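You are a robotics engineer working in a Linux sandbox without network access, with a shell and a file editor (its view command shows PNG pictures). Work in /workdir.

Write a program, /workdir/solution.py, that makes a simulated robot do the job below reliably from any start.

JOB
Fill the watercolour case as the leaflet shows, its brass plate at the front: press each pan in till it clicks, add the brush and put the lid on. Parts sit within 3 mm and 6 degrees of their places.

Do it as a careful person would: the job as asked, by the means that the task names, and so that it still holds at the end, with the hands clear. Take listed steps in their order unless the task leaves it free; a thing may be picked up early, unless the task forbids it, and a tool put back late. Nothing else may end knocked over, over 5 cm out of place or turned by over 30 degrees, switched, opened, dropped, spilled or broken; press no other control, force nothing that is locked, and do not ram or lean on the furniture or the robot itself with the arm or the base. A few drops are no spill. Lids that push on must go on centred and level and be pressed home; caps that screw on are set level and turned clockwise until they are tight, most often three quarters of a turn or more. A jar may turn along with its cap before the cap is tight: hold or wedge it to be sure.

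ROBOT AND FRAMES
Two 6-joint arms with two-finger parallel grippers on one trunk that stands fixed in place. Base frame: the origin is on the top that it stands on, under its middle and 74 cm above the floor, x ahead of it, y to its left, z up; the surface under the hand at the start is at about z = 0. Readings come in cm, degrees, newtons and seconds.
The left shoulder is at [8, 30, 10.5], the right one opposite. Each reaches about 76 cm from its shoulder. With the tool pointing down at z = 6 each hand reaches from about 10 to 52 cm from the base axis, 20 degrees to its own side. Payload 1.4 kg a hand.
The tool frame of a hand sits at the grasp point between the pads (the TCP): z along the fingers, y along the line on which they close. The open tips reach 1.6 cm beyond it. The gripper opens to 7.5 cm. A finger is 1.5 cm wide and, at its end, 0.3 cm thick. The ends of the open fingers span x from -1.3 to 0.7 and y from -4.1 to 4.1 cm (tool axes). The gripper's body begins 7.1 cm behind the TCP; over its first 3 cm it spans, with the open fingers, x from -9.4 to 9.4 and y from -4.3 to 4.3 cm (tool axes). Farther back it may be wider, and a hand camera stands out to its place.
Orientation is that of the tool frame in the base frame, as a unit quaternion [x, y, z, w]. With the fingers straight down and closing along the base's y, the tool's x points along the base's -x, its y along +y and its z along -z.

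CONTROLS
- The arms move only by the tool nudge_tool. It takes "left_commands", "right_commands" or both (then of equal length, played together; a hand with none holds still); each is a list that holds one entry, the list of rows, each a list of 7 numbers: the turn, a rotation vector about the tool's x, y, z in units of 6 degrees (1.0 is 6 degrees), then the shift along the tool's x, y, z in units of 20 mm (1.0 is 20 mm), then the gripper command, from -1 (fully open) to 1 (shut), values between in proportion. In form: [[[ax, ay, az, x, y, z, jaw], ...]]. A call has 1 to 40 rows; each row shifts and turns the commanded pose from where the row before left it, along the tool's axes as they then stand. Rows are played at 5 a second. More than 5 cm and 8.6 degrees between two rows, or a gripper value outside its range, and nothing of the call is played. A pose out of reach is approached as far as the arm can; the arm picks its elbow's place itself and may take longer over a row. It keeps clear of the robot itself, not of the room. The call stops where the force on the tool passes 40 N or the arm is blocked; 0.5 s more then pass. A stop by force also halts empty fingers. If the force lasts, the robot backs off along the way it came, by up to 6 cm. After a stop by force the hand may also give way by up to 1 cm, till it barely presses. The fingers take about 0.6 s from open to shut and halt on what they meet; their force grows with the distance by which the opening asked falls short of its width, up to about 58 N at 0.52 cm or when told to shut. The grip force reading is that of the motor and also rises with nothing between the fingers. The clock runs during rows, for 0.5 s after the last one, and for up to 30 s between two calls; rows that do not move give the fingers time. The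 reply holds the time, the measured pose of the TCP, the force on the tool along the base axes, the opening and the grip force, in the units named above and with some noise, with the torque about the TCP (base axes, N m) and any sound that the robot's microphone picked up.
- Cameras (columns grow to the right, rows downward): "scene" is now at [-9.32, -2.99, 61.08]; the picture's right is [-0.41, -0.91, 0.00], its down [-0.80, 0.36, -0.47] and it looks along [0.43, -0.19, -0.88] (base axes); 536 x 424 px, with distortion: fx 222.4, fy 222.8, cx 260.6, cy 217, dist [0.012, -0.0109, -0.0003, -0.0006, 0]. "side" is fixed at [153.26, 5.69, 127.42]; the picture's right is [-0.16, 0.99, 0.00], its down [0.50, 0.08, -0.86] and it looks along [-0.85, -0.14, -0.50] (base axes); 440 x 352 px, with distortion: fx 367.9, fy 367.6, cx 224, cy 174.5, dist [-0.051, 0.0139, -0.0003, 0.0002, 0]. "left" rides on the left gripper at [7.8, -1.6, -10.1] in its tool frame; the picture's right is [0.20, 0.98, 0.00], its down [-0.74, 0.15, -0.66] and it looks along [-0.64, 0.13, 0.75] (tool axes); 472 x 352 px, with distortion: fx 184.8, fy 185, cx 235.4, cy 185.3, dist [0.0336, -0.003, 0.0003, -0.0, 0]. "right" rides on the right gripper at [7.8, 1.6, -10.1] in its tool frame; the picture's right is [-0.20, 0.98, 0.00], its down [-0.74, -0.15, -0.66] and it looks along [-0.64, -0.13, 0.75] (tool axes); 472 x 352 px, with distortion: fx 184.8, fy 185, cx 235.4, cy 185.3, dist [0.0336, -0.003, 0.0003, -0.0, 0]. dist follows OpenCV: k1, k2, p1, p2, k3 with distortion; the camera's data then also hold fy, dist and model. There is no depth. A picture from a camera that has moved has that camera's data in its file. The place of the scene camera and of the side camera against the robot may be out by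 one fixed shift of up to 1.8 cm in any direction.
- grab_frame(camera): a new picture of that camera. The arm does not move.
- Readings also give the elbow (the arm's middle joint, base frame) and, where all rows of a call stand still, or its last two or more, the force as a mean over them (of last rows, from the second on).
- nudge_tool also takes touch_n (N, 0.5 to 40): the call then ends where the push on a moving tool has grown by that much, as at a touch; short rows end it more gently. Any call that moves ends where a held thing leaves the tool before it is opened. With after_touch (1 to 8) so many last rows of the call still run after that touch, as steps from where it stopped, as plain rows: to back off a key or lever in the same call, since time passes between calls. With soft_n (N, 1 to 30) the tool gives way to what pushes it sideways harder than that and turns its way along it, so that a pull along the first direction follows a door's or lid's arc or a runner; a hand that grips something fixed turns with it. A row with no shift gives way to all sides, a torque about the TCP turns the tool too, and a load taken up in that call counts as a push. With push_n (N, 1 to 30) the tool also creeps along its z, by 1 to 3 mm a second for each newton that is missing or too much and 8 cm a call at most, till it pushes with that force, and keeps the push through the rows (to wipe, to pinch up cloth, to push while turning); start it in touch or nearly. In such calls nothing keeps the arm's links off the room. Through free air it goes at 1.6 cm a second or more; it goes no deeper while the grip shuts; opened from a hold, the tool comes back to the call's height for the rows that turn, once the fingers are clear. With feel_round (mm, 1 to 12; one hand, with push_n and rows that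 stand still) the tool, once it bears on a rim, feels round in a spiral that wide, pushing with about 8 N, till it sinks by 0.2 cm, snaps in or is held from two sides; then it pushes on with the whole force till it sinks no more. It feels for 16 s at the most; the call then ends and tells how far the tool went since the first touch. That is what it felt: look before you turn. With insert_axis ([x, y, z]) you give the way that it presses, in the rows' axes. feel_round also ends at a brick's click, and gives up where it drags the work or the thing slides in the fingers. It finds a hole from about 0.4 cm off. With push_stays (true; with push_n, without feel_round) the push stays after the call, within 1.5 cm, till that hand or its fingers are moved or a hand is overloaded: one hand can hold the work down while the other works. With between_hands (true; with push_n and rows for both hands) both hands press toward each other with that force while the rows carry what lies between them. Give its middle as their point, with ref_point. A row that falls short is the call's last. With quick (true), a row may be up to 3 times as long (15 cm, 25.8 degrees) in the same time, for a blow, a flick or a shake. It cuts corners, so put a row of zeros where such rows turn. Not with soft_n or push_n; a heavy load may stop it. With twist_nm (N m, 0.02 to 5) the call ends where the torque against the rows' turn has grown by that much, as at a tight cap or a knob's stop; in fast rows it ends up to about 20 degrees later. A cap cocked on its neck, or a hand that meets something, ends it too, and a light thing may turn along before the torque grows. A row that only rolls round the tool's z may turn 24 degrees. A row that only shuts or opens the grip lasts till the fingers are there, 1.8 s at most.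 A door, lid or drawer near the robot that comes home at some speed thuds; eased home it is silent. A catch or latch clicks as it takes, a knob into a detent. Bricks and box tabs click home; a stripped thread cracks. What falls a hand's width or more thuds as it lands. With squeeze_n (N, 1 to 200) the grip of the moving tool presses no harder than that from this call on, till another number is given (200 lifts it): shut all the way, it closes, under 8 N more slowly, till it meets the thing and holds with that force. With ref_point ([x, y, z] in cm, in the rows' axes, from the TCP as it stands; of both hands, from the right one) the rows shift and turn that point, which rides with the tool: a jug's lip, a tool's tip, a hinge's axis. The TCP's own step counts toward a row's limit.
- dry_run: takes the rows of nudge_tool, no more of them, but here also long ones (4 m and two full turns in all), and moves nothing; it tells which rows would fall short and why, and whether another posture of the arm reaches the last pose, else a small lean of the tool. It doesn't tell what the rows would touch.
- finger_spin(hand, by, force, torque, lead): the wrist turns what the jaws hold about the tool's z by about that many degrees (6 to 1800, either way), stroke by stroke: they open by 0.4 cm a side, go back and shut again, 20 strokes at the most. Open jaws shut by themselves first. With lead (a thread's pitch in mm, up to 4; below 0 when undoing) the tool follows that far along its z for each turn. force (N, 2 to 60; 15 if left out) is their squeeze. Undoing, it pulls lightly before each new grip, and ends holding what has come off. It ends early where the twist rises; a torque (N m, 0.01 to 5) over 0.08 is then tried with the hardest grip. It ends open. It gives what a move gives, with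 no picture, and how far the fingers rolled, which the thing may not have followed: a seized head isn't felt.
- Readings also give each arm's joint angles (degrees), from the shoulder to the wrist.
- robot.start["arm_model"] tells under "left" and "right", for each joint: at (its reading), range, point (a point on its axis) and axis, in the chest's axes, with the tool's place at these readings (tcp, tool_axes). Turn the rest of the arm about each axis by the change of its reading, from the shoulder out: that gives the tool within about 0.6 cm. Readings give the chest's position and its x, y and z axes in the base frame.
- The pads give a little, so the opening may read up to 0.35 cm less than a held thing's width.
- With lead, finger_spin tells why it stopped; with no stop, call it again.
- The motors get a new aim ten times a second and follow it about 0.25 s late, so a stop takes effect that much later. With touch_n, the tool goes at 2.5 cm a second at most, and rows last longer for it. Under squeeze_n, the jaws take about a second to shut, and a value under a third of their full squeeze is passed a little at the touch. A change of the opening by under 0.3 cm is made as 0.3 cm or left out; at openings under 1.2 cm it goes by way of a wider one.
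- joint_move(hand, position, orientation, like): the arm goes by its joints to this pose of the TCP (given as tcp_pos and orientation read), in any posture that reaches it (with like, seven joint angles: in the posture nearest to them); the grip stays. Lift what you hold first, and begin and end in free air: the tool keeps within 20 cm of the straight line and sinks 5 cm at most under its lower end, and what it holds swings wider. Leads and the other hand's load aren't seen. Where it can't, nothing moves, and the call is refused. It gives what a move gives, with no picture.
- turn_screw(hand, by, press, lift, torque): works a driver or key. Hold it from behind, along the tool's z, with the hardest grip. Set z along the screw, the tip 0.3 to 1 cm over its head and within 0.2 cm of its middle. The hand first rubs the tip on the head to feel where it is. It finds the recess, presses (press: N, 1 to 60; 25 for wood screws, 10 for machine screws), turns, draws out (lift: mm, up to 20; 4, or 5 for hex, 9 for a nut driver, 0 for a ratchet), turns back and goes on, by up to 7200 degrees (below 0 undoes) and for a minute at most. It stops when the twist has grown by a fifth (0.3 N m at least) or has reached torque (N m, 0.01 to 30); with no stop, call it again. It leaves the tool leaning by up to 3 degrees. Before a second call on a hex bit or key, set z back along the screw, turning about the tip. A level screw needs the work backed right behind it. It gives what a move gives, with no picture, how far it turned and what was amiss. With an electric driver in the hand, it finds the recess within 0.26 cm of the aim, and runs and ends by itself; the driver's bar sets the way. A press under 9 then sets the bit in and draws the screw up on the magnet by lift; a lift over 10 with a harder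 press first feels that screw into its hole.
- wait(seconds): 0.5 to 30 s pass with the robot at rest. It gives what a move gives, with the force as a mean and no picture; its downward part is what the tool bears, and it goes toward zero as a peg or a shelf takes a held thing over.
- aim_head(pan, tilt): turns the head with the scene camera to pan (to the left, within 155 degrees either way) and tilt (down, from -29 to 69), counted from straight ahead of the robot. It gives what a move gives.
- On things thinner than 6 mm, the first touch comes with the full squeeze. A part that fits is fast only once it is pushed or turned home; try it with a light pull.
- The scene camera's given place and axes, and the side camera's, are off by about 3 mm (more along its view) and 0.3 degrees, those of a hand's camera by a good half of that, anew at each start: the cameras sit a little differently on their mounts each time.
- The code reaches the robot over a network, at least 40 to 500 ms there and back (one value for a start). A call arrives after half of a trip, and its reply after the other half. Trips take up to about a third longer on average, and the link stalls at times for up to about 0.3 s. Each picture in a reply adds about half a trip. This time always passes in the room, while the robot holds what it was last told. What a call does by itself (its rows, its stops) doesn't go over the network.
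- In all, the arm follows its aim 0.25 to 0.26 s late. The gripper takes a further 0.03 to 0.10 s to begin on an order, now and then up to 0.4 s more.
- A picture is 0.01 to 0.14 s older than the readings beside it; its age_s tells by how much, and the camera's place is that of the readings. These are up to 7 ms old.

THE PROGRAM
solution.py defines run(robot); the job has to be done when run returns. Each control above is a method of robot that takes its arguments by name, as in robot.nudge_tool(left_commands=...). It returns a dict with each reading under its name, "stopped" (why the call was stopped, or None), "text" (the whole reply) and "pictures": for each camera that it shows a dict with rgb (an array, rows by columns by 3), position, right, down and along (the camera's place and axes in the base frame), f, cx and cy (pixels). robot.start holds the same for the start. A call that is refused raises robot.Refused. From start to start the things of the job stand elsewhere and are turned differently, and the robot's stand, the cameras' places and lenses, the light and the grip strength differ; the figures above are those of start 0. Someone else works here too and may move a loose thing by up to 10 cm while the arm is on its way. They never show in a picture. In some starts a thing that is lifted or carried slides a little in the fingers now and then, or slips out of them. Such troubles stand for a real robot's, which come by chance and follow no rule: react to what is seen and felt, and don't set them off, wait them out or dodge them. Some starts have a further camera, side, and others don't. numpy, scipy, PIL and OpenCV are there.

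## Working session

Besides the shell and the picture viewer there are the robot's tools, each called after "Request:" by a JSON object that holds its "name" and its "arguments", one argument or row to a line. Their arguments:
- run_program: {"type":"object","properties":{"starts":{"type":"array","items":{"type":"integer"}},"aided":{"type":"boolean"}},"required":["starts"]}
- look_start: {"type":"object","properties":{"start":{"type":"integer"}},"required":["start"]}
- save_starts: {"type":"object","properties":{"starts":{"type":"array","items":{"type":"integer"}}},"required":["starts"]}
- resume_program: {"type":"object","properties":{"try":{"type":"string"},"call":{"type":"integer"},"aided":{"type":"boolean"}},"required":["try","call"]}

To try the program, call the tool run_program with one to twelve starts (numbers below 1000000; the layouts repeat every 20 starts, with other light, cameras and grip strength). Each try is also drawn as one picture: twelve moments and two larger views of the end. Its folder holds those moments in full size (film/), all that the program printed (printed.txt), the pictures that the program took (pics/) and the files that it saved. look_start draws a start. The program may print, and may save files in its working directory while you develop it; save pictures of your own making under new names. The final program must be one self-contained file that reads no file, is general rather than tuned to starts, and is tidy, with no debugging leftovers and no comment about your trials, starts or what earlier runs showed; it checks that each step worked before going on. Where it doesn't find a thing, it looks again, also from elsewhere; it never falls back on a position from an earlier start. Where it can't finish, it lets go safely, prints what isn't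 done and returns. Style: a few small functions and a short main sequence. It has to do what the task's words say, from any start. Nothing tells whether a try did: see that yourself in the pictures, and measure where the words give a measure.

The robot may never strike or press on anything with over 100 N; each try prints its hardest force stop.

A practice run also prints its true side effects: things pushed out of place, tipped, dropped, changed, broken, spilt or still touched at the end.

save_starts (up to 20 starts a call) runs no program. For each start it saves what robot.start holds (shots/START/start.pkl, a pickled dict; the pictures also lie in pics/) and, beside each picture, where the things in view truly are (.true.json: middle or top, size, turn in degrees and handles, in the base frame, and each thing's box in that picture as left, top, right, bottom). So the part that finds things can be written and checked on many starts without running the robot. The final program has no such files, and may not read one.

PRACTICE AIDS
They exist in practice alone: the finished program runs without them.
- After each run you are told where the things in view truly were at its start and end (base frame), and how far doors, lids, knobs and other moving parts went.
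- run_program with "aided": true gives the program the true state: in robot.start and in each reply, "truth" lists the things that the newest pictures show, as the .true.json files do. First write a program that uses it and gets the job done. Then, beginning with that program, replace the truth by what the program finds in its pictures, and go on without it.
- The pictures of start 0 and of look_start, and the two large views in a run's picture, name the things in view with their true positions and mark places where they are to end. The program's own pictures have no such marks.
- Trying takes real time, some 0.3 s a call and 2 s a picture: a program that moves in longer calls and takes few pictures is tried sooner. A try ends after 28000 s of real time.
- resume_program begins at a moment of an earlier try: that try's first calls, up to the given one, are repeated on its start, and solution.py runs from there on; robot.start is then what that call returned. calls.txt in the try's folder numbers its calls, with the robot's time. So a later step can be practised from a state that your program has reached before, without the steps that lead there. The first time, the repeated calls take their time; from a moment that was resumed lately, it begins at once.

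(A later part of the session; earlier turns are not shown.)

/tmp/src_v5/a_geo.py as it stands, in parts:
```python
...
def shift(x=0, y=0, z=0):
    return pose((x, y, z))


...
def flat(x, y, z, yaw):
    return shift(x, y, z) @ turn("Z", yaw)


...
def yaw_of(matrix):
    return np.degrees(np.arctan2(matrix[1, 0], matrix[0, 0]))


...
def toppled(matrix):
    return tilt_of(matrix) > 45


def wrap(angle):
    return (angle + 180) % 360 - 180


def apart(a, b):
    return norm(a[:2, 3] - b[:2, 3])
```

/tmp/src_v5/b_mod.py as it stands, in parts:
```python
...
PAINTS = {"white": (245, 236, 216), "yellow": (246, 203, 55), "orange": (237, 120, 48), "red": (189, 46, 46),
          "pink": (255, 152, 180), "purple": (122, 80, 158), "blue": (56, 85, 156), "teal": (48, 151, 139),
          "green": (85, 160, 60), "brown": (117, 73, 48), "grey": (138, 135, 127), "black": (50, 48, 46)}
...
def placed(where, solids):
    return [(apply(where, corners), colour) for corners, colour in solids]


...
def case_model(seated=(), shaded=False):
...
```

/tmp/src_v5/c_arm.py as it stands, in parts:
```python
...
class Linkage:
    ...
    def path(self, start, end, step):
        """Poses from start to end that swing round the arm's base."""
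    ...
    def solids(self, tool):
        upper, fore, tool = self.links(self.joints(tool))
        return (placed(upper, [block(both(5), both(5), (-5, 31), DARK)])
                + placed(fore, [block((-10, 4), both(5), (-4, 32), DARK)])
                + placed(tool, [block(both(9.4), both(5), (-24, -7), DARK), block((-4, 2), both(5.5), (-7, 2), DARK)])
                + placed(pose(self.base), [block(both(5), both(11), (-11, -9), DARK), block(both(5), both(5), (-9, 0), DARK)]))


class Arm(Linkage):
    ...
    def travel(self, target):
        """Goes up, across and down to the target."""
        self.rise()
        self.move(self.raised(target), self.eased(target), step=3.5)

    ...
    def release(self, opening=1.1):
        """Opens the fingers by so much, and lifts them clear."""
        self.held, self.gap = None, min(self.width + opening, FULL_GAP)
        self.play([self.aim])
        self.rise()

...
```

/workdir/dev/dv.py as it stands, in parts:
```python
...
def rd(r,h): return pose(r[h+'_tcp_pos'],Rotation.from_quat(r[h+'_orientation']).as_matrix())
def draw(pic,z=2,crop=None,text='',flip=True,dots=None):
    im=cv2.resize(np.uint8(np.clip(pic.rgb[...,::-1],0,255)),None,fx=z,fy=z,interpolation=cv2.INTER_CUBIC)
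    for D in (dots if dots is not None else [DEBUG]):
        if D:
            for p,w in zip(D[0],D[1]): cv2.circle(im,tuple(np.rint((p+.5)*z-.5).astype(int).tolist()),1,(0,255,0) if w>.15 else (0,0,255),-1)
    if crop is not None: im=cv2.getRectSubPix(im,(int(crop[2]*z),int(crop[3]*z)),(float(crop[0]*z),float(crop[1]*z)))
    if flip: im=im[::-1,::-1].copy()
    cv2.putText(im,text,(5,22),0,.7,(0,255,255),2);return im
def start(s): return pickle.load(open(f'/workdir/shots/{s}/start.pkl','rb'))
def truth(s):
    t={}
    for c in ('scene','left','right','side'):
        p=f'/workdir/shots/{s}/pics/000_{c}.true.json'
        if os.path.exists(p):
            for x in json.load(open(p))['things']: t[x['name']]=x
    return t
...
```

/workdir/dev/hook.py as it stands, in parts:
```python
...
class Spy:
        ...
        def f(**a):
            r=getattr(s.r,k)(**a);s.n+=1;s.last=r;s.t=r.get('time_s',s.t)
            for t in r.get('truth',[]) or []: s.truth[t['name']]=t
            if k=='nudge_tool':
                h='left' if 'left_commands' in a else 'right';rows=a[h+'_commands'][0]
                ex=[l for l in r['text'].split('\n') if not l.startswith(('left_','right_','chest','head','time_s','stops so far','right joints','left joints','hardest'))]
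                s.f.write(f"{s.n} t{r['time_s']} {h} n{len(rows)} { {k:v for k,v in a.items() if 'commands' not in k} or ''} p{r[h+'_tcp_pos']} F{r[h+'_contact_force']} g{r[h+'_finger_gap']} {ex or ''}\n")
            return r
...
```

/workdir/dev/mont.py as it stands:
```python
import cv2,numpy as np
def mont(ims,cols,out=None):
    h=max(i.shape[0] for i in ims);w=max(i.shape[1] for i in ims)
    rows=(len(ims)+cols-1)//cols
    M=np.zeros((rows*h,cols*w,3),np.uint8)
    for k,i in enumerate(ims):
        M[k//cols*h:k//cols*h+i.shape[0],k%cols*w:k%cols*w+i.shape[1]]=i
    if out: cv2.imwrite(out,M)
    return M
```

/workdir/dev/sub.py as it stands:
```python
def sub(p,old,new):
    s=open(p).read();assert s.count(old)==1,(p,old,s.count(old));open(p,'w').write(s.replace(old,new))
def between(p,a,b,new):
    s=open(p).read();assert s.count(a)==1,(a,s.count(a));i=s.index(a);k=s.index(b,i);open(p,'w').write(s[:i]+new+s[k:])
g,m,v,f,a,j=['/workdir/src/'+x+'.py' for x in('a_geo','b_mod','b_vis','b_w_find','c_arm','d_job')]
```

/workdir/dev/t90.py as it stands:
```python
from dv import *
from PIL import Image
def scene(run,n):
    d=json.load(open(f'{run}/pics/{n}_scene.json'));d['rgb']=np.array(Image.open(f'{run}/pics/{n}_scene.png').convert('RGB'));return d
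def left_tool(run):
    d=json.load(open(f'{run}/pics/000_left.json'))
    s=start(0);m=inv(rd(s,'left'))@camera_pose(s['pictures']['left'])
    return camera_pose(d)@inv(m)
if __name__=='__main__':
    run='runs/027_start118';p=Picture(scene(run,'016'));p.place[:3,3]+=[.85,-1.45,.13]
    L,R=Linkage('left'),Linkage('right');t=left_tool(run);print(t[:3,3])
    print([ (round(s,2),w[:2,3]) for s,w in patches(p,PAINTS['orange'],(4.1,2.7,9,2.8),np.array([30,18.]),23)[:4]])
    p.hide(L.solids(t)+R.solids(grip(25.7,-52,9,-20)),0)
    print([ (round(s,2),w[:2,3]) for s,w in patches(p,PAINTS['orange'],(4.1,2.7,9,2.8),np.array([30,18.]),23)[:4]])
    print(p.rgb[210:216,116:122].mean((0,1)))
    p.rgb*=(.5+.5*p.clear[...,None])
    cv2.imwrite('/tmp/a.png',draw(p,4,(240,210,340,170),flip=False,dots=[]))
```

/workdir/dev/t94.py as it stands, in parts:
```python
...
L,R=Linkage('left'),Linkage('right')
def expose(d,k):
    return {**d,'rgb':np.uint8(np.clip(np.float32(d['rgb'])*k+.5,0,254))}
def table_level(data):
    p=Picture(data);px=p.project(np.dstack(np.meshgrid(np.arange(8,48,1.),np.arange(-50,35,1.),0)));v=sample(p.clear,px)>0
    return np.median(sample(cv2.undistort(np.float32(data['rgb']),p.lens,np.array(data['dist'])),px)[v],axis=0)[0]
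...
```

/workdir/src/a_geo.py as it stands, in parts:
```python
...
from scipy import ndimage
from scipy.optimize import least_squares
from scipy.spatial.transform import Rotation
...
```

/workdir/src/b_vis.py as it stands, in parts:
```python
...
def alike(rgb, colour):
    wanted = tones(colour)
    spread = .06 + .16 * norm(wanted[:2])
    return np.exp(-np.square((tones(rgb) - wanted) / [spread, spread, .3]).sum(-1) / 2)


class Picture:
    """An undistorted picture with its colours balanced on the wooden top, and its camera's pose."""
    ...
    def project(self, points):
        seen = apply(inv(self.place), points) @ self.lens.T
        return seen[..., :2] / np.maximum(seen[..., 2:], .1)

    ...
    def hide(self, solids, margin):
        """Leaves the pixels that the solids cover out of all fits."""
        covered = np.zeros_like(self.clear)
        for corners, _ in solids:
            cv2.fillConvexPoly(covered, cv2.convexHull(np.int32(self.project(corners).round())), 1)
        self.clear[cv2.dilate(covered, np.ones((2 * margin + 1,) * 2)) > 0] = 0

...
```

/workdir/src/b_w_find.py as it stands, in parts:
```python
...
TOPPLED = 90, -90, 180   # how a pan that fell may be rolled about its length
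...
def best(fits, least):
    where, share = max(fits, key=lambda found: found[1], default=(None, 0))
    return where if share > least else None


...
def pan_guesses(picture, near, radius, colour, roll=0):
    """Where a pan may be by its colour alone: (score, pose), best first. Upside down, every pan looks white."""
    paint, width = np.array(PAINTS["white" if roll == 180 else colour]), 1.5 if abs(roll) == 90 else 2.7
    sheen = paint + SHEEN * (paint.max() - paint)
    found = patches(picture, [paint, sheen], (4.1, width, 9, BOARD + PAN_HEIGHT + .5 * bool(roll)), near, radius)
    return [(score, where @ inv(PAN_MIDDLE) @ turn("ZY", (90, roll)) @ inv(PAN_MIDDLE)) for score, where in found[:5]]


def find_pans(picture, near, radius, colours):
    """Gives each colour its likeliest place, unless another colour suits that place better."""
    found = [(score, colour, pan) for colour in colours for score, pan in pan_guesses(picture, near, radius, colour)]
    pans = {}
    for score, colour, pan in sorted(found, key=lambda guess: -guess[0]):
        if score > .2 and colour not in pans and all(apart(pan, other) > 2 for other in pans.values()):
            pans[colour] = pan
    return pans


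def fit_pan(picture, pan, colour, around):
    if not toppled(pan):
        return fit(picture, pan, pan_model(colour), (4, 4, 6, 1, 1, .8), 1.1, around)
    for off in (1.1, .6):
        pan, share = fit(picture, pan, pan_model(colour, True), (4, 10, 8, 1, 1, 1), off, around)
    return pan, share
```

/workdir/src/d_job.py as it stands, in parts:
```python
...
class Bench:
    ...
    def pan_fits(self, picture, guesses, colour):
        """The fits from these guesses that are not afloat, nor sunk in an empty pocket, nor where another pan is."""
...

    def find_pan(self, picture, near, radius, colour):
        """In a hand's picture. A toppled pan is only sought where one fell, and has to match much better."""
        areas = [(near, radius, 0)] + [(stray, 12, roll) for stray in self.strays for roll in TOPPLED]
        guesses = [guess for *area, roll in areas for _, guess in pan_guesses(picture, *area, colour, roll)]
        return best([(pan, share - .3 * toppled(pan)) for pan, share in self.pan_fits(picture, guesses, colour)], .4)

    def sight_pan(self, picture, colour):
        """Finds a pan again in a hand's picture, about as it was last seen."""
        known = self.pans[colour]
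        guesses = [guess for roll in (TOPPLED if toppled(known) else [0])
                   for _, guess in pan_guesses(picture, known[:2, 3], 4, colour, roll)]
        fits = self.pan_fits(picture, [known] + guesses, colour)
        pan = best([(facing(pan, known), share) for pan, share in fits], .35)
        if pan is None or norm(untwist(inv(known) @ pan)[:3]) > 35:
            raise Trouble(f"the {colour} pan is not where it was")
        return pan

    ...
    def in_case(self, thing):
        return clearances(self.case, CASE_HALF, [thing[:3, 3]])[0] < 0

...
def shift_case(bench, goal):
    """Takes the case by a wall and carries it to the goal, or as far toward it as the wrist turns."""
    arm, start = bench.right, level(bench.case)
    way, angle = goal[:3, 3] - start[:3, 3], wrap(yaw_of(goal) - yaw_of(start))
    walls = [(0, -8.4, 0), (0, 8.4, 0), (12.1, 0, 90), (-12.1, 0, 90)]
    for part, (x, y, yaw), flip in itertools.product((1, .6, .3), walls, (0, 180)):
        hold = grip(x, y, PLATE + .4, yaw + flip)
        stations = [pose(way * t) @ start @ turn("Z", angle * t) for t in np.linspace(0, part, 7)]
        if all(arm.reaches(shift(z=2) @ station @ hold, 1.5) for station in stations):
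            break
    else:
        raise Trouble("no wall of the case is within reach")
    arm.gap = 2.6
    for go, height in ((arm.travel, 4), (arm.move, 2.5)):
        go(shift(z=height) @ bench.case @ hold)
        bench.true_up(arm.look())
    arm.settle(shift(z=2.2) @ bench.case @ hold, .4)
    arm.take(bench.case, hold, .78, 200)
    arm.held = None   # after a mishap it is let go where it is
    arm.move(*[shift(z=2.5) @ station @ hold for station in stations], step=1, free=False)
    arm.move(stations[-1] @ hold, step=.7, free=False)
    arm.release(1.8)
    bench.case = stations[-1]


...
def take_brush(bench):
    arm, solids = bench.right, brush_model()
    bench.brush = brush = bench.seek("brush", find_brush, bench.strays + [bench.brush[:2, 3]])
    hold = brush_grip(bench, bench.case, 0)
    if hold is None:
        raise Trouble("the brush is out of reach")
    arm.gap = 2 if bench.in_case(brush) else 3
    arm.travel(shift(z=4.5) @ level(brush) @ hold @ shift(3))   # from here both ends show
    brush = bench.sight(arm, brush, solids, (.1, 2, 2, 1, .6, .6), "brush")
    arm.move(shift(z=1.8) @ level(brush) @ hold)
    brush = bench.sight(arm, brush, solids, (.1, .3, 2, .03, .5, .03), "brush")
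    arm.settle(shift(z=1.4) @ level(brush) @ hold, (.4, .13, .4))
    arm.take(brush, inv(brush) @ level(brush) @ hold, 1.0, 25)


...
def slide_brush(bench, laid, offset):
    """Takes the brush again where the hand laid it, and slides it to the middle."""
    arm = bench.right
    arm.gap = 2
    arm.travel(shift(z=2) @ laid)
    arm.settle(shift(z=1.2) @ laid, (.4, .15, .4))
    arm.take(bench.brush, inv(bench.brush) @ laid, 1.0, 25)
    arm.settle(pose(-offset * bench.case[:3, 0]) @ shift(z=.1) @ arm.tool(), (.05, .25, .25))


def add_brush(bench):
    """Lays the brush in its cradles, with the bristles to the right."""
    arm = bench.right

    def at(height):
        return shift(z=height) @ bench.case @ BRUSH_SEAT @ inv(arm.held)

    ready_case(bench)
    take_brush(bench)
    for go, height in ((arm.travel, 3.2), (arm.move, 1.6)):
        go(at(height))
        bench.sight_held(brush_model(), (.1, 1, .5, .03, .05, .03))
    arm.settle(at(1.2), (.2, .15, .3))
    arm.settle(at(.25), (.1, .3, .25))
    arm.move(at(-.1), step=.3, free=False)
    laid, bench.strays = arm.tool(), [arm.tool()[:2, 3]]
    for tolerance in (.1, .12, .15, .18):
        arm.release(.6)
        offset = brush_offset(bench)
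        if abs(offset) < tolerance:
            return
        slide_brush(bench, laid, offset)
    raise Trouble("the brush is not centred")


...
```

Request:
{"name": "run_program", "arguments": {
  "starts": [118,30,201,224,229,251,203,22],
  "aided": true
}}

```text
start 118: the program ran to its end; ended at 799 s after 551 calls; force stops 0; side effects: none; picture: runs/031_start118/film.png
truly, at the start (base frame, cm): watercolour case middle [29.1, -9.7, 1.9], turned -91.0 degrees; round watercolour brush middle [34.0, -48.2, 2.2], turned -84.0 degrees; clear case lid middle [32.7, -35.6, 2.7], turned 6.0 degrees; teal watercolour pan middle [26.1, 28.9, 1.9], turned -17.0 degrees; red watercolour pan middle [24.7, 23.0, 1.9], turned -88.0 degrees; black watercolour pan middle [24.9, 17.0, 1.9], turned -88.0 degrees; yellow watercolour pan middle [25.1, 11.0, 1.9], turned -88.0 degrees; brown watercolour pan middle [33.0, 29.3, 1.9], turned -88.0 degrees; blue watercolour pan middle [33.2, 23.3, 1.9], turned -88.0 degrees; white watercolour pan middle [33.4, 17.3, 1.9], turned -88.0 degrees; purple watercolour pan middle [33.6, 11.3, 1.9], turned -88.0 degrees; orange watercolour pan middle [41.5, 29.6, 1.9], turned -88.0 degrees; grey watercolour pan middle [41.7, 23.6, 1.9], turned -88.0 degrees; green watercolour pan middle [41.9, 17.6, 1.9], turned -88.0 degrees; pink watercolour pan middle [42.1, 11.6, 1.9], turned -88.0 degrees; paint pan board middle [33.3, 20.3, 0.5], turned -88.0 degrees
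truly, at the end (base frame, cm): watercolour case middle [27.6, -10.0, 1.9], turned -80.0 degrees; round watercolour brush middle [27.7, -10.0, 2.7], turned -170.0 degrees; clear case lid middle [27.7, -10.1, 5.0], turned 100.0 degrees; teal watercolour pan middle [22.9, -5.0, 2.2], turned -80.0 degrees; red watercolour pan middle [31.7, -11.2, 2.2], turned -80.0 degrees; black watercolour pan middle [25.5, -20.0, 2.2], turned -80.0 degrees; yellow watercolour pan middle [30.4, -3.7, 2.2], turned -80.0 degrees; brown watercolour pan middle [24.2, -12.5, 2.2], turned -80.0 degrees; blue watercolour pan middle [22.3, -1.3, 2.2], turned -80.0 degrees; white watercolour pan middle [29.8, 0.0, 2.2], turned -80.0 degrees; purple watercolour pan middle [33.0, -18.7, 2.2], turned -80.0 degrees; orange watercolour pan middle [31.1, -7.5, 2.2], turned -80.0 degrees; grey watercolour pan middle [24.9, -16.3, 2.2], turned -80.0 degrees; green watercolour pan middle [23.6, -8.8, 2.2], turned -80.0 degrees; pink watercolour pan middle [32.4, -15.0, 2.2], turned -80.0 degrees; paint pan board middle [33.3, 20.3, 0.5], turned -88.0 degrees
Done: the pans are clicked in, the brush is in and the lid is on.

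start 30: the program ran to its end; ended at 811 s after 554 calls; force stops 0; side effects: none; picture: runs/031_start30/film.png
truly, at the start (base frame, cm): watercolour case middle [31.8, -16.6, 1.9], turned -94.0 degrees; round watercolour brush middle [30.8, -55.2, 2.2], turned -91.0 degrees; clear case lid middle [30.9, -42.5, 2.7], turned -1.0 degrees; teal watercolour pan middle [25.9, 23.9, 1.9], turned -89.0 degrees; red watercolour pan middle [26.0, 17.9, 1.9], turned -89.0 degrees; black watercolour pan middle [26.1, 11.9, 1.9], turned -89.0 degrees; yellow watercolour pan middle [26.3, 5.9, 1.9], turned -89.0 degrees; brown watercolour pan middle [34.3, 24.1, 1.9], turned -89.0 degrees; blue watercolour pan middle [34.5, 18.1, 1.9], turned -89.0 degrees; white watercolour pan middle [34.6, 12.1, 1.9], turned -89.0 degrees; purple watercolour pan middle [34.8, 6.1, 1.9], turned -89.0 degrees; orange watercolour pan middle [42.8, 24.3, 1.9], turned -89.0 degrees; grey watercolour pan middle [43.0, 18.3, 1.9], turned -89.0 degrees; green watercolour pan middle [43.1, 12.3, 1.9], turned -89.0 degrees; pink watercolour pan middle [43.3, 6.3, 1.9], turned -89.0 degrees; paint pan board middle [34.6, 15.1, 0.5], turned -89.0 degrees
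truly, at the end (base frame, cm): watercolour case middle [31.8, -16.6, 1.9], turned -94.0 degrees; round watercolour brush middle [31.8, -16.6, 2.7], turned 176.0 degrees; clear case lid middle [31.9, -16.7, 5.0], turned 86.0 degrees; teal watercolour pan middle [28.5, -10.7, 2.2], turned -94.0 degrees; red watercolour pan middle [35.5, -18.8, 2.2], turned -94.0 degrees; black watercolour pan middle [27.4, -25.8, 2.2], turned -94.0 degrees; yellow watercolour pan middle [36.1, -11.2, 2.2], turned -94.0 degrees; brown watercolour pan middle [27.9, -18.2, 2.2], turned -94.0 degrees; blue watercolour pan middle [28.8, -6.9, 2.2], turned -94.0 degrees; white watercolour pan middle [36.4, -7.4, 2.2], turned -94.0 degrees; purple watercolour pan middle [35.0, -26.4, 2.2], turned -94.0 degrees; orange watercolour pan middle [35.8, -15.0, 2.2], turned -94.0 degrees; grey watercolour pan middle [27.7, -22.0, 2.2], turned -94.0 degrees; green watercolour pan middle [28.2, -14.4, 2.2], turned -94.0 degrees; pink watercolour pan middle [35.2, -22.6, 2.2], turned -94.0 degrees; lid rest board middle [30.9, -45.3, 1.1], turned -91.0 degrees
Mishap: the right hand did not get to its place.
Done: the pans are clicked in, the brush is in and the lid is on.

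start 201: the program ran to its end; ended at 806 s after 490 calls; force stops 0; side effects: none; picture: runs/031_start201/film.png
truly, at the start (base frame, cm): watercolour case middle [26.1, -25.3, 1.9], turned 168.0 degrees; round watercolour brush middle [25.0, -68.2, 2.2], turned -96.0 degrees; clear case lid middle [26.2, -55.6, 2.7], turned -6.0 degrees; teal watercolour pan middle [21.7, 15.9, 1.9], turned -94.0 degrees; red watercolour pan middle [21.3, 10.0, 1.9], turned -94.0 degrees; black watercolour pan middle [20.9, 4.0, 1.9], turned -94.0 degrees; yellow watercolour pan middle [22.0, -1.2, 1.9], turned -118.0 degrees; brown watercolour pan middle [31.6, 15.5, 1.9], turned 21.0 degrees; blue watercolour pan middle [29.8, 9.4, 1.9], turned -94.0 degrees; white watercolour pan middle [29.3, 3.4, 1.9], turned -94.0 degrees; purple watercolour pan middle [28.9, -2.6, 1.9], turned -94.0 degrees; orange watercolour pan middle [38.6, 14.8, 1.9], turned -94.0 degrees; grey watercolour pan middle [37.6, 7.5, 1.9], turned 96.0 degrees; green watercolour pan middle [37.8, 2.8, 1.9], turned -94.0 degrees; pink watercolour pan middle [37.4, -3.2, 1.9], turned -94.0 degrees; watercolour case leaflet middle [56.5, -24.9, 13.3], turned -89.0 degrees
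truly, at the end (base frame, cm): watercolour case middle [28.7, -24.4, 1.9], turned -90.0 degrees; round watercolour brush middle [28.7, -24.4, 2.7], turned -180.0 degrees; clear case lid middle [28.8, -24.5, 5.0], turned 90.0 degrees; teal watercolour pan middle [25.0, -18.7, 2.2], turned -90.0 degrees; red watercolour pan middle [32.6, -26.3, 2.2], turned -90.0 degrees; black watercolour pan middle [25.0, -33.9, 2.2], turned -90.0 degrees; yellow watercolour pan middle [32.6, -18.7, 2.2], turned -89.0 degrees; brown watercolour pan middle [25.0, -26.3, 2.2], turned 90.0 degrees; blue watercolour pan middle [24.9, -14.9, 2.2], turned -90.0 degrees; white watercolour pan middle [32.5, -14.9, 2.2], turned -90.0 degrees; purple watercolour pan middle [32.6, -33.9, 2.2], turned -90.0 degrees; orange watercolour pan middle [32.6, -22.5, 2.2], turned 90.0 degrees; grey watercolour pan middle [25.0, -30.1, 2.1], turned 90.0 degrees; green watercolour pan middle [25.0, -22.5, 2.2], turned -90.0 degrees; pink watercolour pan middle [32.6, -30.1, 2.2], turned -90.0 degrees; lid rest board middle [26.0, -58.4, 1.1], turned -96.0 degrees
Mishap: stopped in row 4 (right hand): the held thing left the tool; the commanded pose is now the measured one.
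Done: the pans are clicked in, the brush is in and the lid is on.

start 224: the program ran to its end; ended at 831 s after 520 calls; force stops 0; side effects: none; picture: runs/031_start224/film.png
truly, at the start (base frame, cm): watercolour case middle [28.8, -16.5, 1.9], turned -87.0 degrees; round watercolour brush middle [32.8, -57.2, 2.2], turned -87.0 degrees; clear case lid middle [32.1, -44.6, 2.7], turned 3.0 degrees; teal watercolour pan middle [26.0, 22.1, 1.9], turned -51.0 degrees; red watercolour pan middle [25.5, 15.6, 1.9], turned 105.0 degrees; black watercolour pan middle [25.4, 8.4, 1.9], turned -85.0 degrees; yellow watercolour pan middle [25.9, 2.4, 1.9], turned -85.0 degrees; brown watercolour pan middle [32.9, 21.0, 1.9], turned -85.0 degrees; blue watercolour pan middle [33.4, 15.0, 1.9], turned -85.0 degrees; white watercolour pan middle [33.9, 9.0, 1.9], turned -85.0 degrees; purple watercolour pan middle [35.7, 2.9, 1.9], turned 13.0 degrees; orange watercolour pan middle [41.4, 21.7, 1.9], turned -85.0 degrees; grey watercolour pan middle [41.9, 15.7, 1.9], turned -85.0 degrees; green watercolour pan middle [42.3, 9.7, 1.9], turned -85.0 degrees; pink watercolour pan middle [42.8, 3.7, 1.9], turned -85.0 degrees; paint pan board middle [33.6, 12.0, 0.5], turned -85.0 degrees
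truly, at the end (base frame, cm): watercolour case middle [28.8, -16.5, 1.9], turned -87.0 degrees; round watercolour brush middle [28.9, -16.6, 2.7], turned -177.0 degrees; clear case lid middle [29.0, -16.6, 5.0], turned 93.0 degrees; teal watercolour pan middle [24.8, -11.0, 2.2], turned -87.0 degrees; red watercolour pan middle [32.8, -18.2, 2.2], turned 93.0 degrees; black watercolour pan middle [25.6, -26.2, 2.2], turned -87.0 degrees; yellow watercolour pan middle [32.4, -10.6, 2.2], turned -87.0 degrees; brown watercolour pan middle [25.2, -18.6, 2.2], turned -87.0 degrees; blue watercolour pan middle [24.6, -7.2, 2.2], turned -87.0 degrees; white watercolour pan middle [32.2, -6.8, 2.2], turned -87.0 degrees; purple watercolour pan middle [33.2, -25.8, 2.2], turned 93.0 degrees; orange watercolour pan middle [32.6, -14.4, 2.2], turned -88.0 degrees; grey watercolour pan middle [25.4, -22.4, 2.2], turned -87.0 degrees; green watercolour pan middle [25.0, -14.8, 2.2], turned -87.0 degrees; pink watercolour pan middle [33.0, -22.0, 2.2], turned -88.0 degrees; lid rest board middle [32.3, -47.4, 1.1], turned -87.0 degrees
Done: the pans are clicked in, the brush is in and the lid is on.

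start 229: the program ran to its end; ended at 792 s after 479 calls; force stops 0; side effects: none; picture: runs/031_start229/film.png
truly, at the start (base frame, cm): watercolour case middle [29.1, -19.9, 1.9], turned -98.0 degrees; round watercolour brush middle [23.2, -59.6, 2.2], turned -102.0 degrees; clear case lid middle [25.1, -48.6, 2.7], turned -10.0 degrees; teal watercolour pan middle [22.0, 17.5, 1.9], turned -90.0 degrees; red watercolour pan middle [22.0, 11.5, 1.9], turned -90.0 degrees; black watercolour pan middle [22.0, 5.5, 1.9], turned -90.0 degrees; yellow watercolour pan middle [23.3, -0.9, 1.9], turned -10.0 degrees; brown watercolour pan middle [30.5, 17.5, 1.9], turned -90.0 degrees; blue watercolour pan middle [30.5, 11.5, 1.9], turned -90.0 degrees; white watercolour pan middle [31.3, 5.6, 1.9], turned 39.0 degrees; purple watercolour pan middle [30.5, -0.5, 1.9], turned -90.0 degrees; orange watercolour pan middle [39.0, 17.5, 1.9], turned -90.0 degrees; grey watercolour pan middle [39.0, 11.5, 1.9], turned -90.0 degrees; green watercolour pan middle [39.0, 5.5, 1.9], turned -90.0 degrees; pink watercolour pan middle [40.2, -1.9, 1.9], turned -29.0 degrees; watercolour case leaflet middle [55.9, -19.4, 13.3], turned -90.0 degrees
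truly, at the end (base frame, cm): watercolour case middle [29.2, -19.9, 1.9], turned -98.0 degrees; round watercolour brush middle [29.3, -20.0, 2.7], turned 172.0 degrees; clear case lid middle [29.2, -20.0, 5.0], turned 82.0 degrees; teal watercolour pan middle [26.2, -13.8, 2.2], turned -98.0 degrees; red watercolour pan middle [32.7, -22.4, 2.2], turned -98.0 degrees; black watercolour pan middle [24.2, -28.8, 2.2], turned -98.0 degrees; yellow watercolour pan middle [33.8, -14.8, 2.2], turned -98.0 degrees; brown watercolour pan middle [25.2, -21.3, 2.2], turned -98.0 degrees; blue watercolour pan middle [26.8, -10.0, 2.2], turned -98.0 degrees; white watercolour pan middle [34.3, -11.1, 2.2], turned 82.0 degrees; purple watercolour pan middle [31.7, -29.9, 2.2], turned -98.0 degrees; orange watercolour pan middle [33.2, -18.6, 2.2], turned -97.0 degrees; grey watercolour pan middle [24.7, -25.1, 2.2], turned -98.0 degrees; green watercolour pan middle [25.7, -17.5, 2.2], turned -98.0 degrees; pink watercolour pan middle [32.2, -26.1, 2.2], turned -99.0 degrees; lid rest board middle [25.1, -50.0, 1.1], turned -102.0 degrees
Done: the pans are clicked in, the brush is in and the lid is on.

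start 251: the program ran to its end; ended at 758 s after 505 calls; force stops 0; side effects: none; picture: runs/031_start251/film.png
truly, at the start (base frame, cm): watercolour case middle [30.4, -13.5, 1.9], turned -163.0 degrees; round watercolour brush middle [26.5, -53.9, 2.2], turned -112.0 degrees; clear case lid middle [31.2, -42.2, 2.7], turned -22.0 degrees; teal watercolour pan middle [27.0, 22.5, 1.9], turned -90.0 degrees; red watercolour pan middle [27.0, 16.5, 1.9], turned -90.0 degrees; black watercolour pan middle [27.0, 10.5, 1.9], turned -90.0 degrees; yellow watercolour pan middle [27.0, 4.5, 1.9], turned -90.0 degrees; brown watercolour pan middle [36.9, 23.8, 1.9], turned -97.0 degrees; blue watercolour pan middle [34.7, 16.0, 1.9], turned 44.0 degrees; white watercolour pan middle [35.5, 10.5, 1.9], turned -90.0 degrees; purple watercolour pan middle [35.5, 4.5, 1.9], turned -90.0 degrees; orange watercolour pan middle [44.0, 22.5, 1.9], turned -90.0 degrees; grey watercolour pan middle [44.0, 16.5, 1.9], turned -90.0 degrees; green watercolour pan middle [44.0, 10.5, 1.9], turned -90.0 degrees; pink watercolour pan middle [44.0, 4.5, 1.9], turned -90.0 degrees; paint pan board middle [35.5, 13.5, 0.5], turned -90.0 degrees
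truly, at the end (base frame, cm): watercolour case middle [29.0, -13.4, 1.9], turned -89.0 degrees; round watercolour brush middle [29.1, -13.5, 2.7], turned -179.0 degrees; clear case lid middle [29.1, -13.5, 5.0], turned 91.0 degrees; teal watercolour pan middle [25.1, -7.8, 2.2], turned -89.0 degrees; red watercolour pan middle [32.9, -15.2, 2.2], turned -89.0 degrees; black watercolour pan middle [25.4, -23.0, 2.2], turned -89.0 degrees; yellow watercolour pan middle [32.7, -7.6, 2.2], turned -89.0 degrees; brown watercolour pan middle [25.3, -15.4, 2.2], turned -89.0 degrees; blue watercolour pan middle [25.0, -4.0, 2.2], turned 91.0 degrees; white watercolour pan middle [32.6, -3.8, 2.2], turned -89.0 degrees; purple watercolour pan middle [33.0, -22.8, 2.2], turned -89.0 degrees; orange watercolour pan middle [32.8, -11.4, 2.2], turned -89.0 degrees; grey watercolour pan middle [25.4, -19.2, 2.2], turned -89.0 degrees; green watercolour pan middle [25.2, -11.6, 2.2], turned -89.0 degrees; pink watercolour pan middle [33.0, -19.0, 2.2], turned -90.0 degrees; lid rest board middle [30.1, -44.8, 1.1], turned -112.0 degrees
Done: the pans are clicked in, the brush is in and the lid is on.

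start 203: the program ran to its end; ended at 272 s after 130 calls; force stops 0; side effects: none; picture: runs/031_start203/film.png
truly, at the start (base frame, cm): watercolour case middle [36.3, -19.5, 1.9], turned -99.0 degrees; round watercolour brush middle [33.4, -60.5, 2.2], turned -82.0 degrees; clear case lid middle [31.8, -48.0, 2.7], turned 8.0 degrees; teal watercolour pan middle [27.0, 17.5, 1.9], turned -90.0 degrees; red watercolour pan middle [27.0, 11.5, 1.9], turned -90.0 degrees; black watercolour pan middle [27.0, 5.5, 1.9], turned -90.0 degrees; yellow watercolour pan middle [27.0, -0.5, 1.9], turned -90.0 degrees; brown watercolour pan middle [35.5, 17.5, 1.9], turned -90.0 degrees; blue watercolour pan middle [35.5, 11.5, 1.9], turned -90.0 degrees; white watercolour pan middle [35.5, 5.5, 1.9], turned -90.0 degrees; purple watercolour pan middle [35.5, -0.5, 1.9], turned -90.0 degrees; orange watercolour pan middle [44.0, 17.5, 1.9], turned -90.0 degrees; grey watercolour pan middle [44.0, 11.5, 1.9], turned -90.0 degrees; green watercolour pan middle [44.0, 5.5, 1.9], turned -90.0 degrees; pink watercolour pan middle [42.6, -1.1, 1.9], turned -91.0 degrees; watercolour case leaflet middle [61.6, -20.8, 13.3], turned -88.0 degrees
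truly, at the end (base frame, cm): watercolour case middle [36.3, -19.5, 1.9], turned -99.0 degrees; round watercolour brush middle [33.4, -60.5, 2.2], turned -82.0 degrees; clear case lid middle [31.8, -48.0, 2.7], turned 8.0 degrees; teal watercolour pan middle [27.0, 17.5, 1.9], turned -90.0 degrees; red watercolour pan middle [27.0, 11.5, 1.9], turned -90.0 degrees; black watercolour pan middle [27.0, 5.5, 1.9], turned -90.0 degrees; yellow watercolour pan middle [41.0, -14.4, 2.2], turned -98.0 degrees; brown watercolour pan middle [35.5, 17.5, 1.9], turned -90.0 degrees; blue watercolour pan middle [35.5, 11.5, 1.9], turned -90.0 degrees; white watercolour pan middle [35.5, 5.5, 1.9], turned -90.0 degrees; purple watercolour pan middle [35.5, -0.5, 1.9], turned -90.0 degrees; orange watercolour pan middle [44.0, 17.5, 1.9], turned -90.0 degrees; grey watercolour pan middle [44.0, 11.5, 1.9], turned -90.0 degrees; green watercolour pan middle [44.0, 5.5, 1.9], turned -90.0 degrees; pink watercolour pan middle [42.6, -1.1, 1.9], turned -91.0 degrees; lid rest board middle [32.1, -50.7, 1.1], turned -82.0 degrees
Mishap: the white pan is not where it was.
Mishap: the white pan is not where it was.
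Mishap: the white pan is not where it was.
Mishap: the right hand did not get to its place.
Mishap: the white pan is not where it was.
Mishap: the white pan is not where it was.
Mishap: the white pan is not where it was.
Mishap: the white pan is not where it was.
Not done: the white pan, the orange pan, the red pan, the pink pan, the purple pan, the blue pan, the teal pan, the green pan, the brown pan, the grey pan, the black pan, the brush, the lid, because the white pan is not where it was.

start 22: the program ran to its end; ended at 816 s after 541 calls; force stops 0; side effects: none; picture: runs/031_start22/film.png
truly, at the start (base frame, cm): watercolour case middle [35.0, -15.5, 1.9], turned -92.0 degrees; round watercolour brush middle [32.1, -54.5, 2.2], turned -97.0 degrees; clear case lid middle [33.8, -41.9, 2.7], turned -7.0 degrees; teal watercolour pan middle [24.8, 24.2, 1.9], turned -88.0 degrees; red watercolour pan middle [25.1, 18.2, 1.9], turned -88.0 degrees; black watercolour pan middle [26.7, 12.2, 1.9], turned 154.0 degrees; yellow watercolour pan middle [27.6, 6.7, 1.9], turned 86.0 degrees; brown watercolour pan middle [33.3, 24.5, 1.9], turned -88.0 degrees; blue watercolour pan middle [33.6, 18.5, 1.9], turned -88.0 degrees; white watercolour pan middle [33.8, 12.5, 1.9], turned -88.0 degrees; purple watercolour pan middle [34.1, 6.5, 1.9], turned -88.0 degrees; orange watercolour pan middle [41.8, 24.9, 1.9], turned -88.0 degrees; grey watercolour pan middle [42.1, 18.9, 1.9], turned -88.0 degrees; green watercolour pan middle [42.3, 12.9, 1.9], turned -88.0 degrees; pink watercolour pan middle [42.6, 6.9, 1.9], turned -88.0 degrees; paint pan board middle [33.7, 15.5, 0.5], turned -88.0 degrees
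truly, at the end (base frame, cm): watercolour case middle [35.1, -15.5, 1.9], turned -92.0 degrees; round watercolour brush middle [35.2, -15.5, 2.7], turned 177.0 degrees; clear case lid middle [35.2, -15.6, 5.0], turned 88.0 degrees; teal watercolour pan middle [31.6, -9.6, 2.2], turned -93.0 degrees; red watercolour pan middle [38.9, -17.6, 2.2], turned -92.0 degrees; black watercolour pan middle [30.9, -24.8, 2.2], turned 87.0 degrees; yellow watercolour pan middle [39.2, -10.0, 2.2], turned 88.0 degrees; brown watercolour pan middle [31.3, -17.2, 2.2], turned -92.0 degrees; blue watercolour pan middle [31.7, -5.8, 2.2], turned -92.0 degrees; white watercolour pan middle [39.3, -6.2, 2.2], turned -92.0 degrees; purple watercolour pan middle [38.5, -25.1, 2.2], turned -92.0 degrees; orange watercolour pan middle [39.0, -13.8, 2.2], turned -92.0 degrees; grey watercolour pan middle [31.1, -21.0, 2.2], turned -92.0 degrees; green watercolour pan middle [31.4, -13.4, 2.2], turned -92.0 degrees; pink watercolour pan middle [38.7, -21.3, 2.2], turned -92.0 degrees; lid rest board middle [33.4, -44.7, 1.1], turned -97.0 degrees
Done: the pans are clicked in, the brush is in and the lid is on.
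```

```bash
cd /workdir && awk '/> add_pan.*white/{p=1} p' runs/031_start203/trace.txt | grep -v "^[0-9]" | cut -c1-150 | head -50; grep -B12 -m1 "did not get" runs/031_start203/trace.txt | cut -c1-170; echo; grep -B14 -m1 "did not get" runs/031_start30/trace.txt | cut -c1-170
```

```text
# > add_pan 40 white
  # find_case [36.49 -19.53 0.01 | -98.6 t0.3]
  # look 44 right [30.81 1.26 11.86 | -128.3 t175.5] off [ 0.5  -0.18 -0.1  -0.37  0.43 -2.48]
  # fit 4 q0.82 [35.39 5.65 1.25 | 89.9 t0.8] d [-0.42  0.64 -0.09 -0.21  0.29  0.35]
  # fit 4 q0.39 [37.18 -11.04 1.06 | 173.2 t1.9] d [ 1.88  0.2   3.22 -0.14 -0.13  0.16]
  # fit 4 q0.39 [36.67 -15.21 0.89 | -138.3 t0.7] d [-0.65  0.07 -8.35  0.06  0.04 -0.01]
  # fit 4 q0.08 [32.31 -11.46 1.04 | -117.2 t0.4] d [-0.42 -0.11  2.77 -0.03  0.7   0.14]
  # look 46 right [30.86 1.12 11.50 | 161.3 t179.3] off [ 0.5  -0.18 -0.1  -0.37  0.43 -2.48]
  # fit 4 q0.96 [35.36 5.62 1.38 | 89.9 t0.3] d [ 0.31  0.09 -0.06  0.09  0.33  0.48]
  # fit 4 q0.62 [36.86 -16.30 1.06 | 170.5 t0.3] d [ 0.13 -0.28  0.53 -0.8  -0.32  0.16]
  # > take_pan 46 white [0.17 -0.00 2.69 | -0.0 t174.0]
    # > approach_pan 46 white [0.17 -0.00 2.69 | -0.0 t174.0]
      # look 48 right [36.69 -16.29 7.41 | 170.4 t174.4] off [ 0.5  -0.18 -0.1  -0.37  0.43 -2.48]
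      # fit 4 q0.00 [37.70 -15.93 -0.66 | 171.9 t3.7] d [-1.47 -3.37  1.34 -0.76 -0.5  -1.72]
      # fit 4 q0.35 [35.86 -19.65 1.09 | 174.0 t2.4] d [-2.32 -0.39 -6.02  0.33  0.68  0.19]
      # fit 4 q0.26 [36.88 -12.56 1.20 | 175.8 t1.4] d [-1.41 -0.1  -4.23 -0.36 -0.07  0.3 ]
      # TROUBLE approach_pan the white pan is not where it was
    # TROUBLE take_pan the white pan is not where it was
  # TROUBLE add_pan the white pan is not where it was
  # truth add_pan white w ([35.5, 5.5, 1.9], -90.0, 0) rel (array([-24.57,  -4.7 ,   1.9 ]), 9.0, 0)
# > let_go 48
# > add_pan 48 white
  # find_case [36.49 -19.53 0.01 | -98.6 t0.3]
  # look 52 right [36.54 -16.04 11.61 | -155.7 t179.8] off [ 0.5  -0.18 -0.1  -0.37  0.43 -2.48]
  # fit 4 q0.88 [35.20 5.24 1.08 | 89.3 t2.9] d [-0.66  2.78 -0.72 -0.12 -0.01  0.18]
  # fit 4 q0.39 [36.02 -20.03 1.05 | 173.0 t1.1] d [-1.01  0.3  -6.95  0.17  0.73  0.15]
  # fit 4 q0.48 [35.33 -25.54 0.93 | 172.2 t0.5] d [ 0.54  0.08  2.17 -0.12 -0.11  0.03]
  # fit 4 q0.46 [37.25 -11.59 0.94 | 168.3 t0.9] d [-0.36  0.78 -1.74 -0.32 -0.44  0.04]
  # fit 4 q0.68 [41.24 -26.05 -0.05 | 172.2 t1.5] d [-1.42 -0.53  2.21 -0.45  0.34 -0.95]
  # fit 4 q0.40 [38.01 -12.27 2.65 | 63.9 t92.0] d [ 2.98  2.17 -4.74 -0.3   0.3  -0.54]
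  # fit 4 q0.55 [37.97 -12.25 2.65 | 84.3 t90.2] d [ 1.57 -1.65 -4.62 -0.   -0.02  0.05]
  # fit 4 q0.54 [36.78 -19.94 2.69 | 123.9 t85.5] d [ 4.36 -4.26 -5.85 -0.34  0.64  0.03]
  # fit 4 q0.68 [36.93 -20.07 2.51 | 109.5 t88.4] d [ 1.98  3.08  2.38  0.15  0.13 -0.17]
  # fit 4 q0.53 [35.98 -25.54 3.09 | -68.1 t91.1] d [-1.1   1.12  1.84 -0.74 -0.23  0.19]
  # fit 4 q0.53 [35.65 -25.11 4.14 | -7.7 t95.2] d [-0.85  4.09 -1.92 -1.07 -0.34  0.36]
  # fit 4 q0.56 [42.07 -26.00 2.23 | -144.8 t87.5] d [-0.35 -2.51  2.51  0.12  0.21  0.02]
  # fit 4 q0.54 [42.12 -26.09 2.07 | -162.4 t84.6] d [-0.04 -2.83  0.26  0.16  0.07 -0.07]
  # fit 4 q0.25 [40.37 -22.33 2.24 | -100.7 t83.1] d [-0.61 -6.88 -0.12  0.11 -0.05 -0.37]
  # fit 4 q0.41 [40.40 -22.23 2.08 | -101.4 t76.2] d [-1.83 -6.92 -0.44  0.15  0.02 -0.11]
  # fit 4 q0.43 [36.14 -12.19 2.64 | -122.2 t87.6] d [-2.77  2.53  4.25  0.29  0.23  0.56]
  # fit 4 q0.54 [36.09 -12.10 2.71 | -95.7 t89.7] d [-1.45 -1.98  5.41  0.06 -0.1  -0.05]
  # fit 4 q0.40 [34.96 -19.77 2.83 | -40.7 t95.4] d [-5.17 -5.25  4.12  0.48  0.47  0.06]
  # fit 4 q0.51 [35.00 -19.74 2.82 | -64.1 t90.9] d [-2.04  4.63 -2.4  -0.01 -0.03  0.04]
  # fit 4 q0.42 [34.59 -25.54 1.99 | 39.5 t91.9] d [ 1.48 -1.88 -2.14 -0.36  0.02  0.34]
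  # fit 4 q0.49 [34.80 -25.78 1.45 | 16.5 t93.3] d [ 0.4  -1.38  0.59 -0.54  0.18  0.26]
  # fit 4 q0.55 [40.03 -25.70 2.62 | 49.7 t91.4] d [ 0.27 -1.44 -2.44  0.27  0.27 -0.18]
  # fit 4 q0.56 [39.90 -25.60 2.81 | 41.9 t92.0] d [-0.   -0.57 -0.1   0.19 -0.08 -0.15]
  # fit 4 q0.43 [40.32 -24.14 2.24 | 77.3 t102.7] d [  2.04 -12.69   0.82  -0.11   0.21   0.48]
  # fit 4 q0.41 [40.41 -24.17 2.17 | 77.2 t103.8] d [ 0.55 -1.11  0.13 -0.08  0.09 -0.  ]
  # fit 4 q0.29 [35.69 -19.92 3.60 | -7.3 t179.4] d [ 0.58 -0.13  7.32 -0.17  0.62 -0.3 ]
      # miss [-0.05 -0.06  0.05]
      # look 85 right [34.43 -27.99 6.10 | 173.0 t174.1] off [ 0.53 -0.08 -0.17 -0.19  0.47 -2.79]
      # fit 4 q0.44 [34.52 -28.01 0.94 | 172.5 t0.0] d [ 0.01  0.01 -0.17  0.14  0.04 -0.03]
86 t179.4 right n3  p[34.25, -27.99, 5.38] F[1.3, 0.5, 7.3] g5.77 
      # miss [ 0.04 -0.08  0.44]
      # look 87 right [34.38 -28.05 5.46 | 172.4 t173.9] off [ 0.53 -0.08 -0.17 -0.19  0.47 -2.79]
      # fit 4 q0.44 [34.41 -27.94 0.92 | 172.3 t0.0] d [ 0.04  0.01 -0.22  0.12 -0.05 -0.02]
88 t181.2 right n3  p[34.25, -27.88, 5.35] F[2.7, -0.1, 10.1] g5.77 
      # miss [ 0.15 -0.03  0.54]
    # < approach_pan [34.41 -27.94 0.92 | 172.3 t0.0]
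89 t182.8 right n4  p[34.18, -27.84, 5.26] F[-1.5, 0.9, 18.5] g5.77 
    # miss [0.08 0.01 1.75]
    # TROUBLE take_pan the right hand did not get to its place

       [  0.  ,   0.  ,   0.  ,   1.  ]]))
    # fit 5 q0.83 [31.42 -16.22 2.86 | -94.2 t0.7] d [ 0.   -0.63 -0.13 -0.13 -0.01  0.23]
  # truth brush_offset brush ([31.9, -16.5, 2.7], 176.0, 90) rel (array([-0.11,  0.09,  2.7 ]), -90.0, 90)
  # < brush_offset -0.12620150220333137
  # > slide_brush 494 [31.60 -16.38 3.68 | 86.0 t179.2]
495 t721.6 right n16  p[31.91, -15.97, 5.87] F[0.1, -0.7, 1.8] g2.0 
496 t722.8 right n3  p[31.59, -16.06, 4.82] F[-1.3, 0.2, 1.0] g2.0 
    # miss [-0.14 -0.05 -0.26]
497 t724.0 right n3  p[31.65, -16.03, 5.12] F[0.2, -0.4, -2.2] g2.0 
    # miss [-0.08 -0.02  0.04]
498 t725.4 right n4  p[32.05, -15.84, 4.66] F[1.7, -0.4, 7.7] g2.0 
    # miss [0.32 0.17 0.78]
499 t726.5 right n3  p[32.07, -15.97, 4.61] F[-0.2, 0.2, 10.9] g2.0 
    # miss [0.34 0.04 0.72]
    # TROUBLE slide_brush the right hand did not get to its place
```

```bash
cd /workdir && cat > dev/t100.py <<'E'
from t94 import *
run='runs/031_start203';n=sorted(f for f in os.listdir(run+'/pics') if f.endswith('scene.png'))[5][:-10];print(n)
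p=Picture(scene(run,n));p.hide(L.solids(left_tool(run)),0)
for c in('white','grey','black','yellow'): print(c,[(round(float(a),2),b[:2,3]) for a,b in pan_guesses(p,np.array([35.,8.]),18,c)])
px=p.project([35,8,2]);cv2.imwrite('/tmp/a.png',draw(p,4,(px[0]+40,px[1],240,140),flip=False,dots=[]))
E
python3 dev/t100.py
```

```text
054
white [(0.61, array([37.,  5.]))]
grey [(0.61, array([36.67,  5.33])), (0.56, array([45.67, 11.33])), (0.33, array([38.33, -9.67])), (0.2, array([26.67,  5.  ])), (0.13, array([38.67, 11.33]))]
black [(0.67, array([28.33,  5.33])), (0.17, array([44.  , 11.33]))]
yellow []
```

View /tmp/a.png

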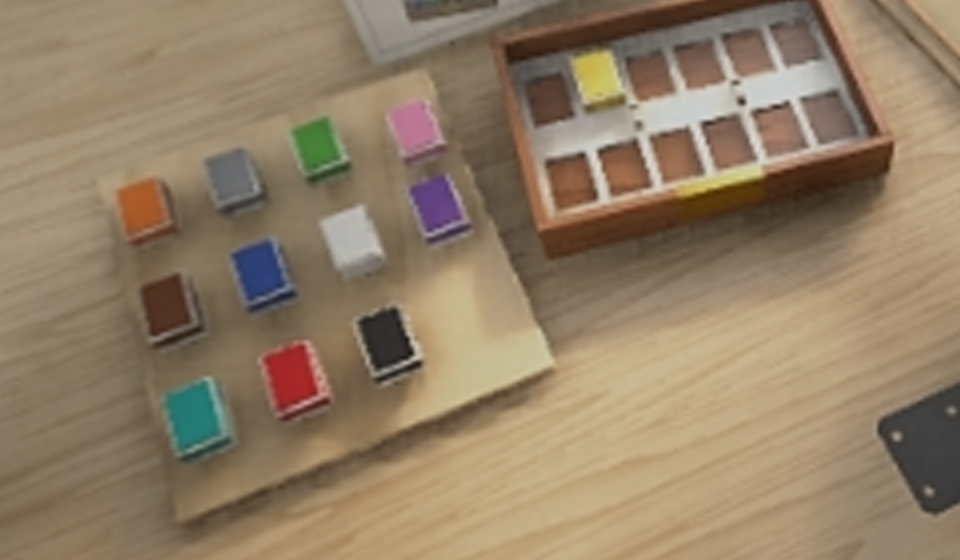

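```bash
cd /workdir && python3 - <<'E'
import sys;sys.path.insert(0,'dev')
from sub import *
between(f,'def find_pans(','def fit_pan(','''def find_pans(picture, near, radius, colours):
    """Shares the likely places out among the colours, since light and shade make some of them look alike."""
    guesses = [pan_guesses(picture, near, radius, colour) for colour in colours]
    places = []
    for _, pan in itertools.chain(*guesses):
        if all(apart(pan, place) >= 2.5 for place in places):
            places.append(pan)
    table = [[next((guess for guess in row if apart(guess[1], place) < 2.5), (.08, None)) for place in places] for row in guesses]
    scores = np.reshape([score for row in table for score, _ in row], (len(colours), len(places)))
    pairs = zip(*linear_sum_assignment(np.log(scores), maximize=True))
    return {colours[i]: table[i][k][1] for i, k in pairs if scores[i, k] > .17}


''')
sub(g,'from scipy.optimize import least_squares','from scipy.optimize import linear_sum_assignment')
between(j,'    def find_pan(self','    def sight_pan(','''    def find_pan(self, picture, near, radius, colour):
        """In a hand's picture. A toppled pan is only sought where one fell."""
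        def dubious(pan):   # the steel plate can pass for these, so they have to match much better
            return toppled(pan) or colour == "white" and self.in_case(pan)

        areas = [(near, radius, 0)] + [(stray, 12, roll) for stray in self.strays for roll in TOPPLED]
        guesses = [guess for *area, roll in areas for _, guess in pan_guesses(picture, *area, colour, roll)]
        return best([(pan, share - .3 * dubious(pan)) for pan, share in self.pan_fits(picture, guesses, colour)], .4)

''')
sub(j,'''    arm.gap = 2
    arm.travel(shift(z=2) @ laid)''','''    arm.travel(shift(z=2) @ laid)''')
sub(j,'arm.release(.6)','arm.release(.8)')
sub(j,'arm.gap = 2 if bench.in_case(brush) else 3','arm.gap = 1.8 if bench.in_case(brush) else 3')
E
grep -n "least_squares" src/*.py
cat > dev/t96.py <<'E'
from t94 import *
import dv
S=sorted(map(int,os.listdir('shots')))
for arg in sys.argv[1:]:
    level_,shade=map(float,arg.split(','));bad=[];other=0
    for s in S:
        st=start(s);d=st['pictures']['scene'];t=truth(s)
        if level_: d=expose(d,level_/table_level(d))
        p=Picture(d);p.rgb=np.minimum(p.rgb*shade,p.ceiling).astype(np.float32);p.hide(L.solids(rd(st,'left')),0);c=t['watercolour case'];case=flat(*c['centre'][:2],0,c['yaw'])
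        p.hide(placed(case,case_model()),3);near=case[:2,3]+[0,28];got={c:pan_guesses(p,near,23,c) for c in PAINTS}
        pg=dv.pan_guesses;dv.pan_guesses=lambda p,n,r,c:got[c];pans=find_pans(p,near,23,list(PAINTS));assert find_pans(p,near,23,[])=={};dv.pan_guesses=pg
        for k in PAINTS:
            x=t[k+' watercolour pan']
            if k not in pans: bad.append((s,k,'none'))
            elif norm(pans[k][:2,3]-x['centre'][:2])>3: bad.append((s,k,'WRONG'))
            elif abs(wrap(2*(yaw_of(pans[k])-x['yaw']))/2)>25: bad.append((s,k,'yaw'))
    print(arg,len(bad),' '.join(':'.join(map(str,b)) for b in bad[:24]),flush=True)
E
export OMP_NUM_THREADS=1 OPENBLAS_NUM_THREADS=1
timeout 570 python3 dev/t96.py 0,1 0,.72 > /tmp/o1.txt & timeout 570 python3 dev/t96.py 245,1 0,1.3 > /tmp/o2.txt; wait; cat /tmp/o1.txt /tmp/o2.txt
```

```text
0,1 0 
0,.72 33 3:brown:WRONG 12:brown:WRONG 16:brown:WRONG 19:brown:WRONG 19:grey:WRONG 23:brown:WRONG 25:grey:WRONG 28:brown:WRONG 33:brown:WRONG 35:brown:WRONG 36:grey:WRONG 37:brown:WRONG 110:brown:WRONG 110:grey:WRONG 203:brown:WRONG 203:grey:WRONG 205:grey:WRONG 208:brown:WRONG 212:brown:WRONG 213:brown:WRONG 215:brown:WRONG 216:grey:WRONG 217:brown:WRONG 219:teal:none
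245,1 1 203:yellow:none
0,1.3 5 10:white:WRONG 118:orange:none 118:grey:yaw 212:white:WRONG 221:brown:yaw
```

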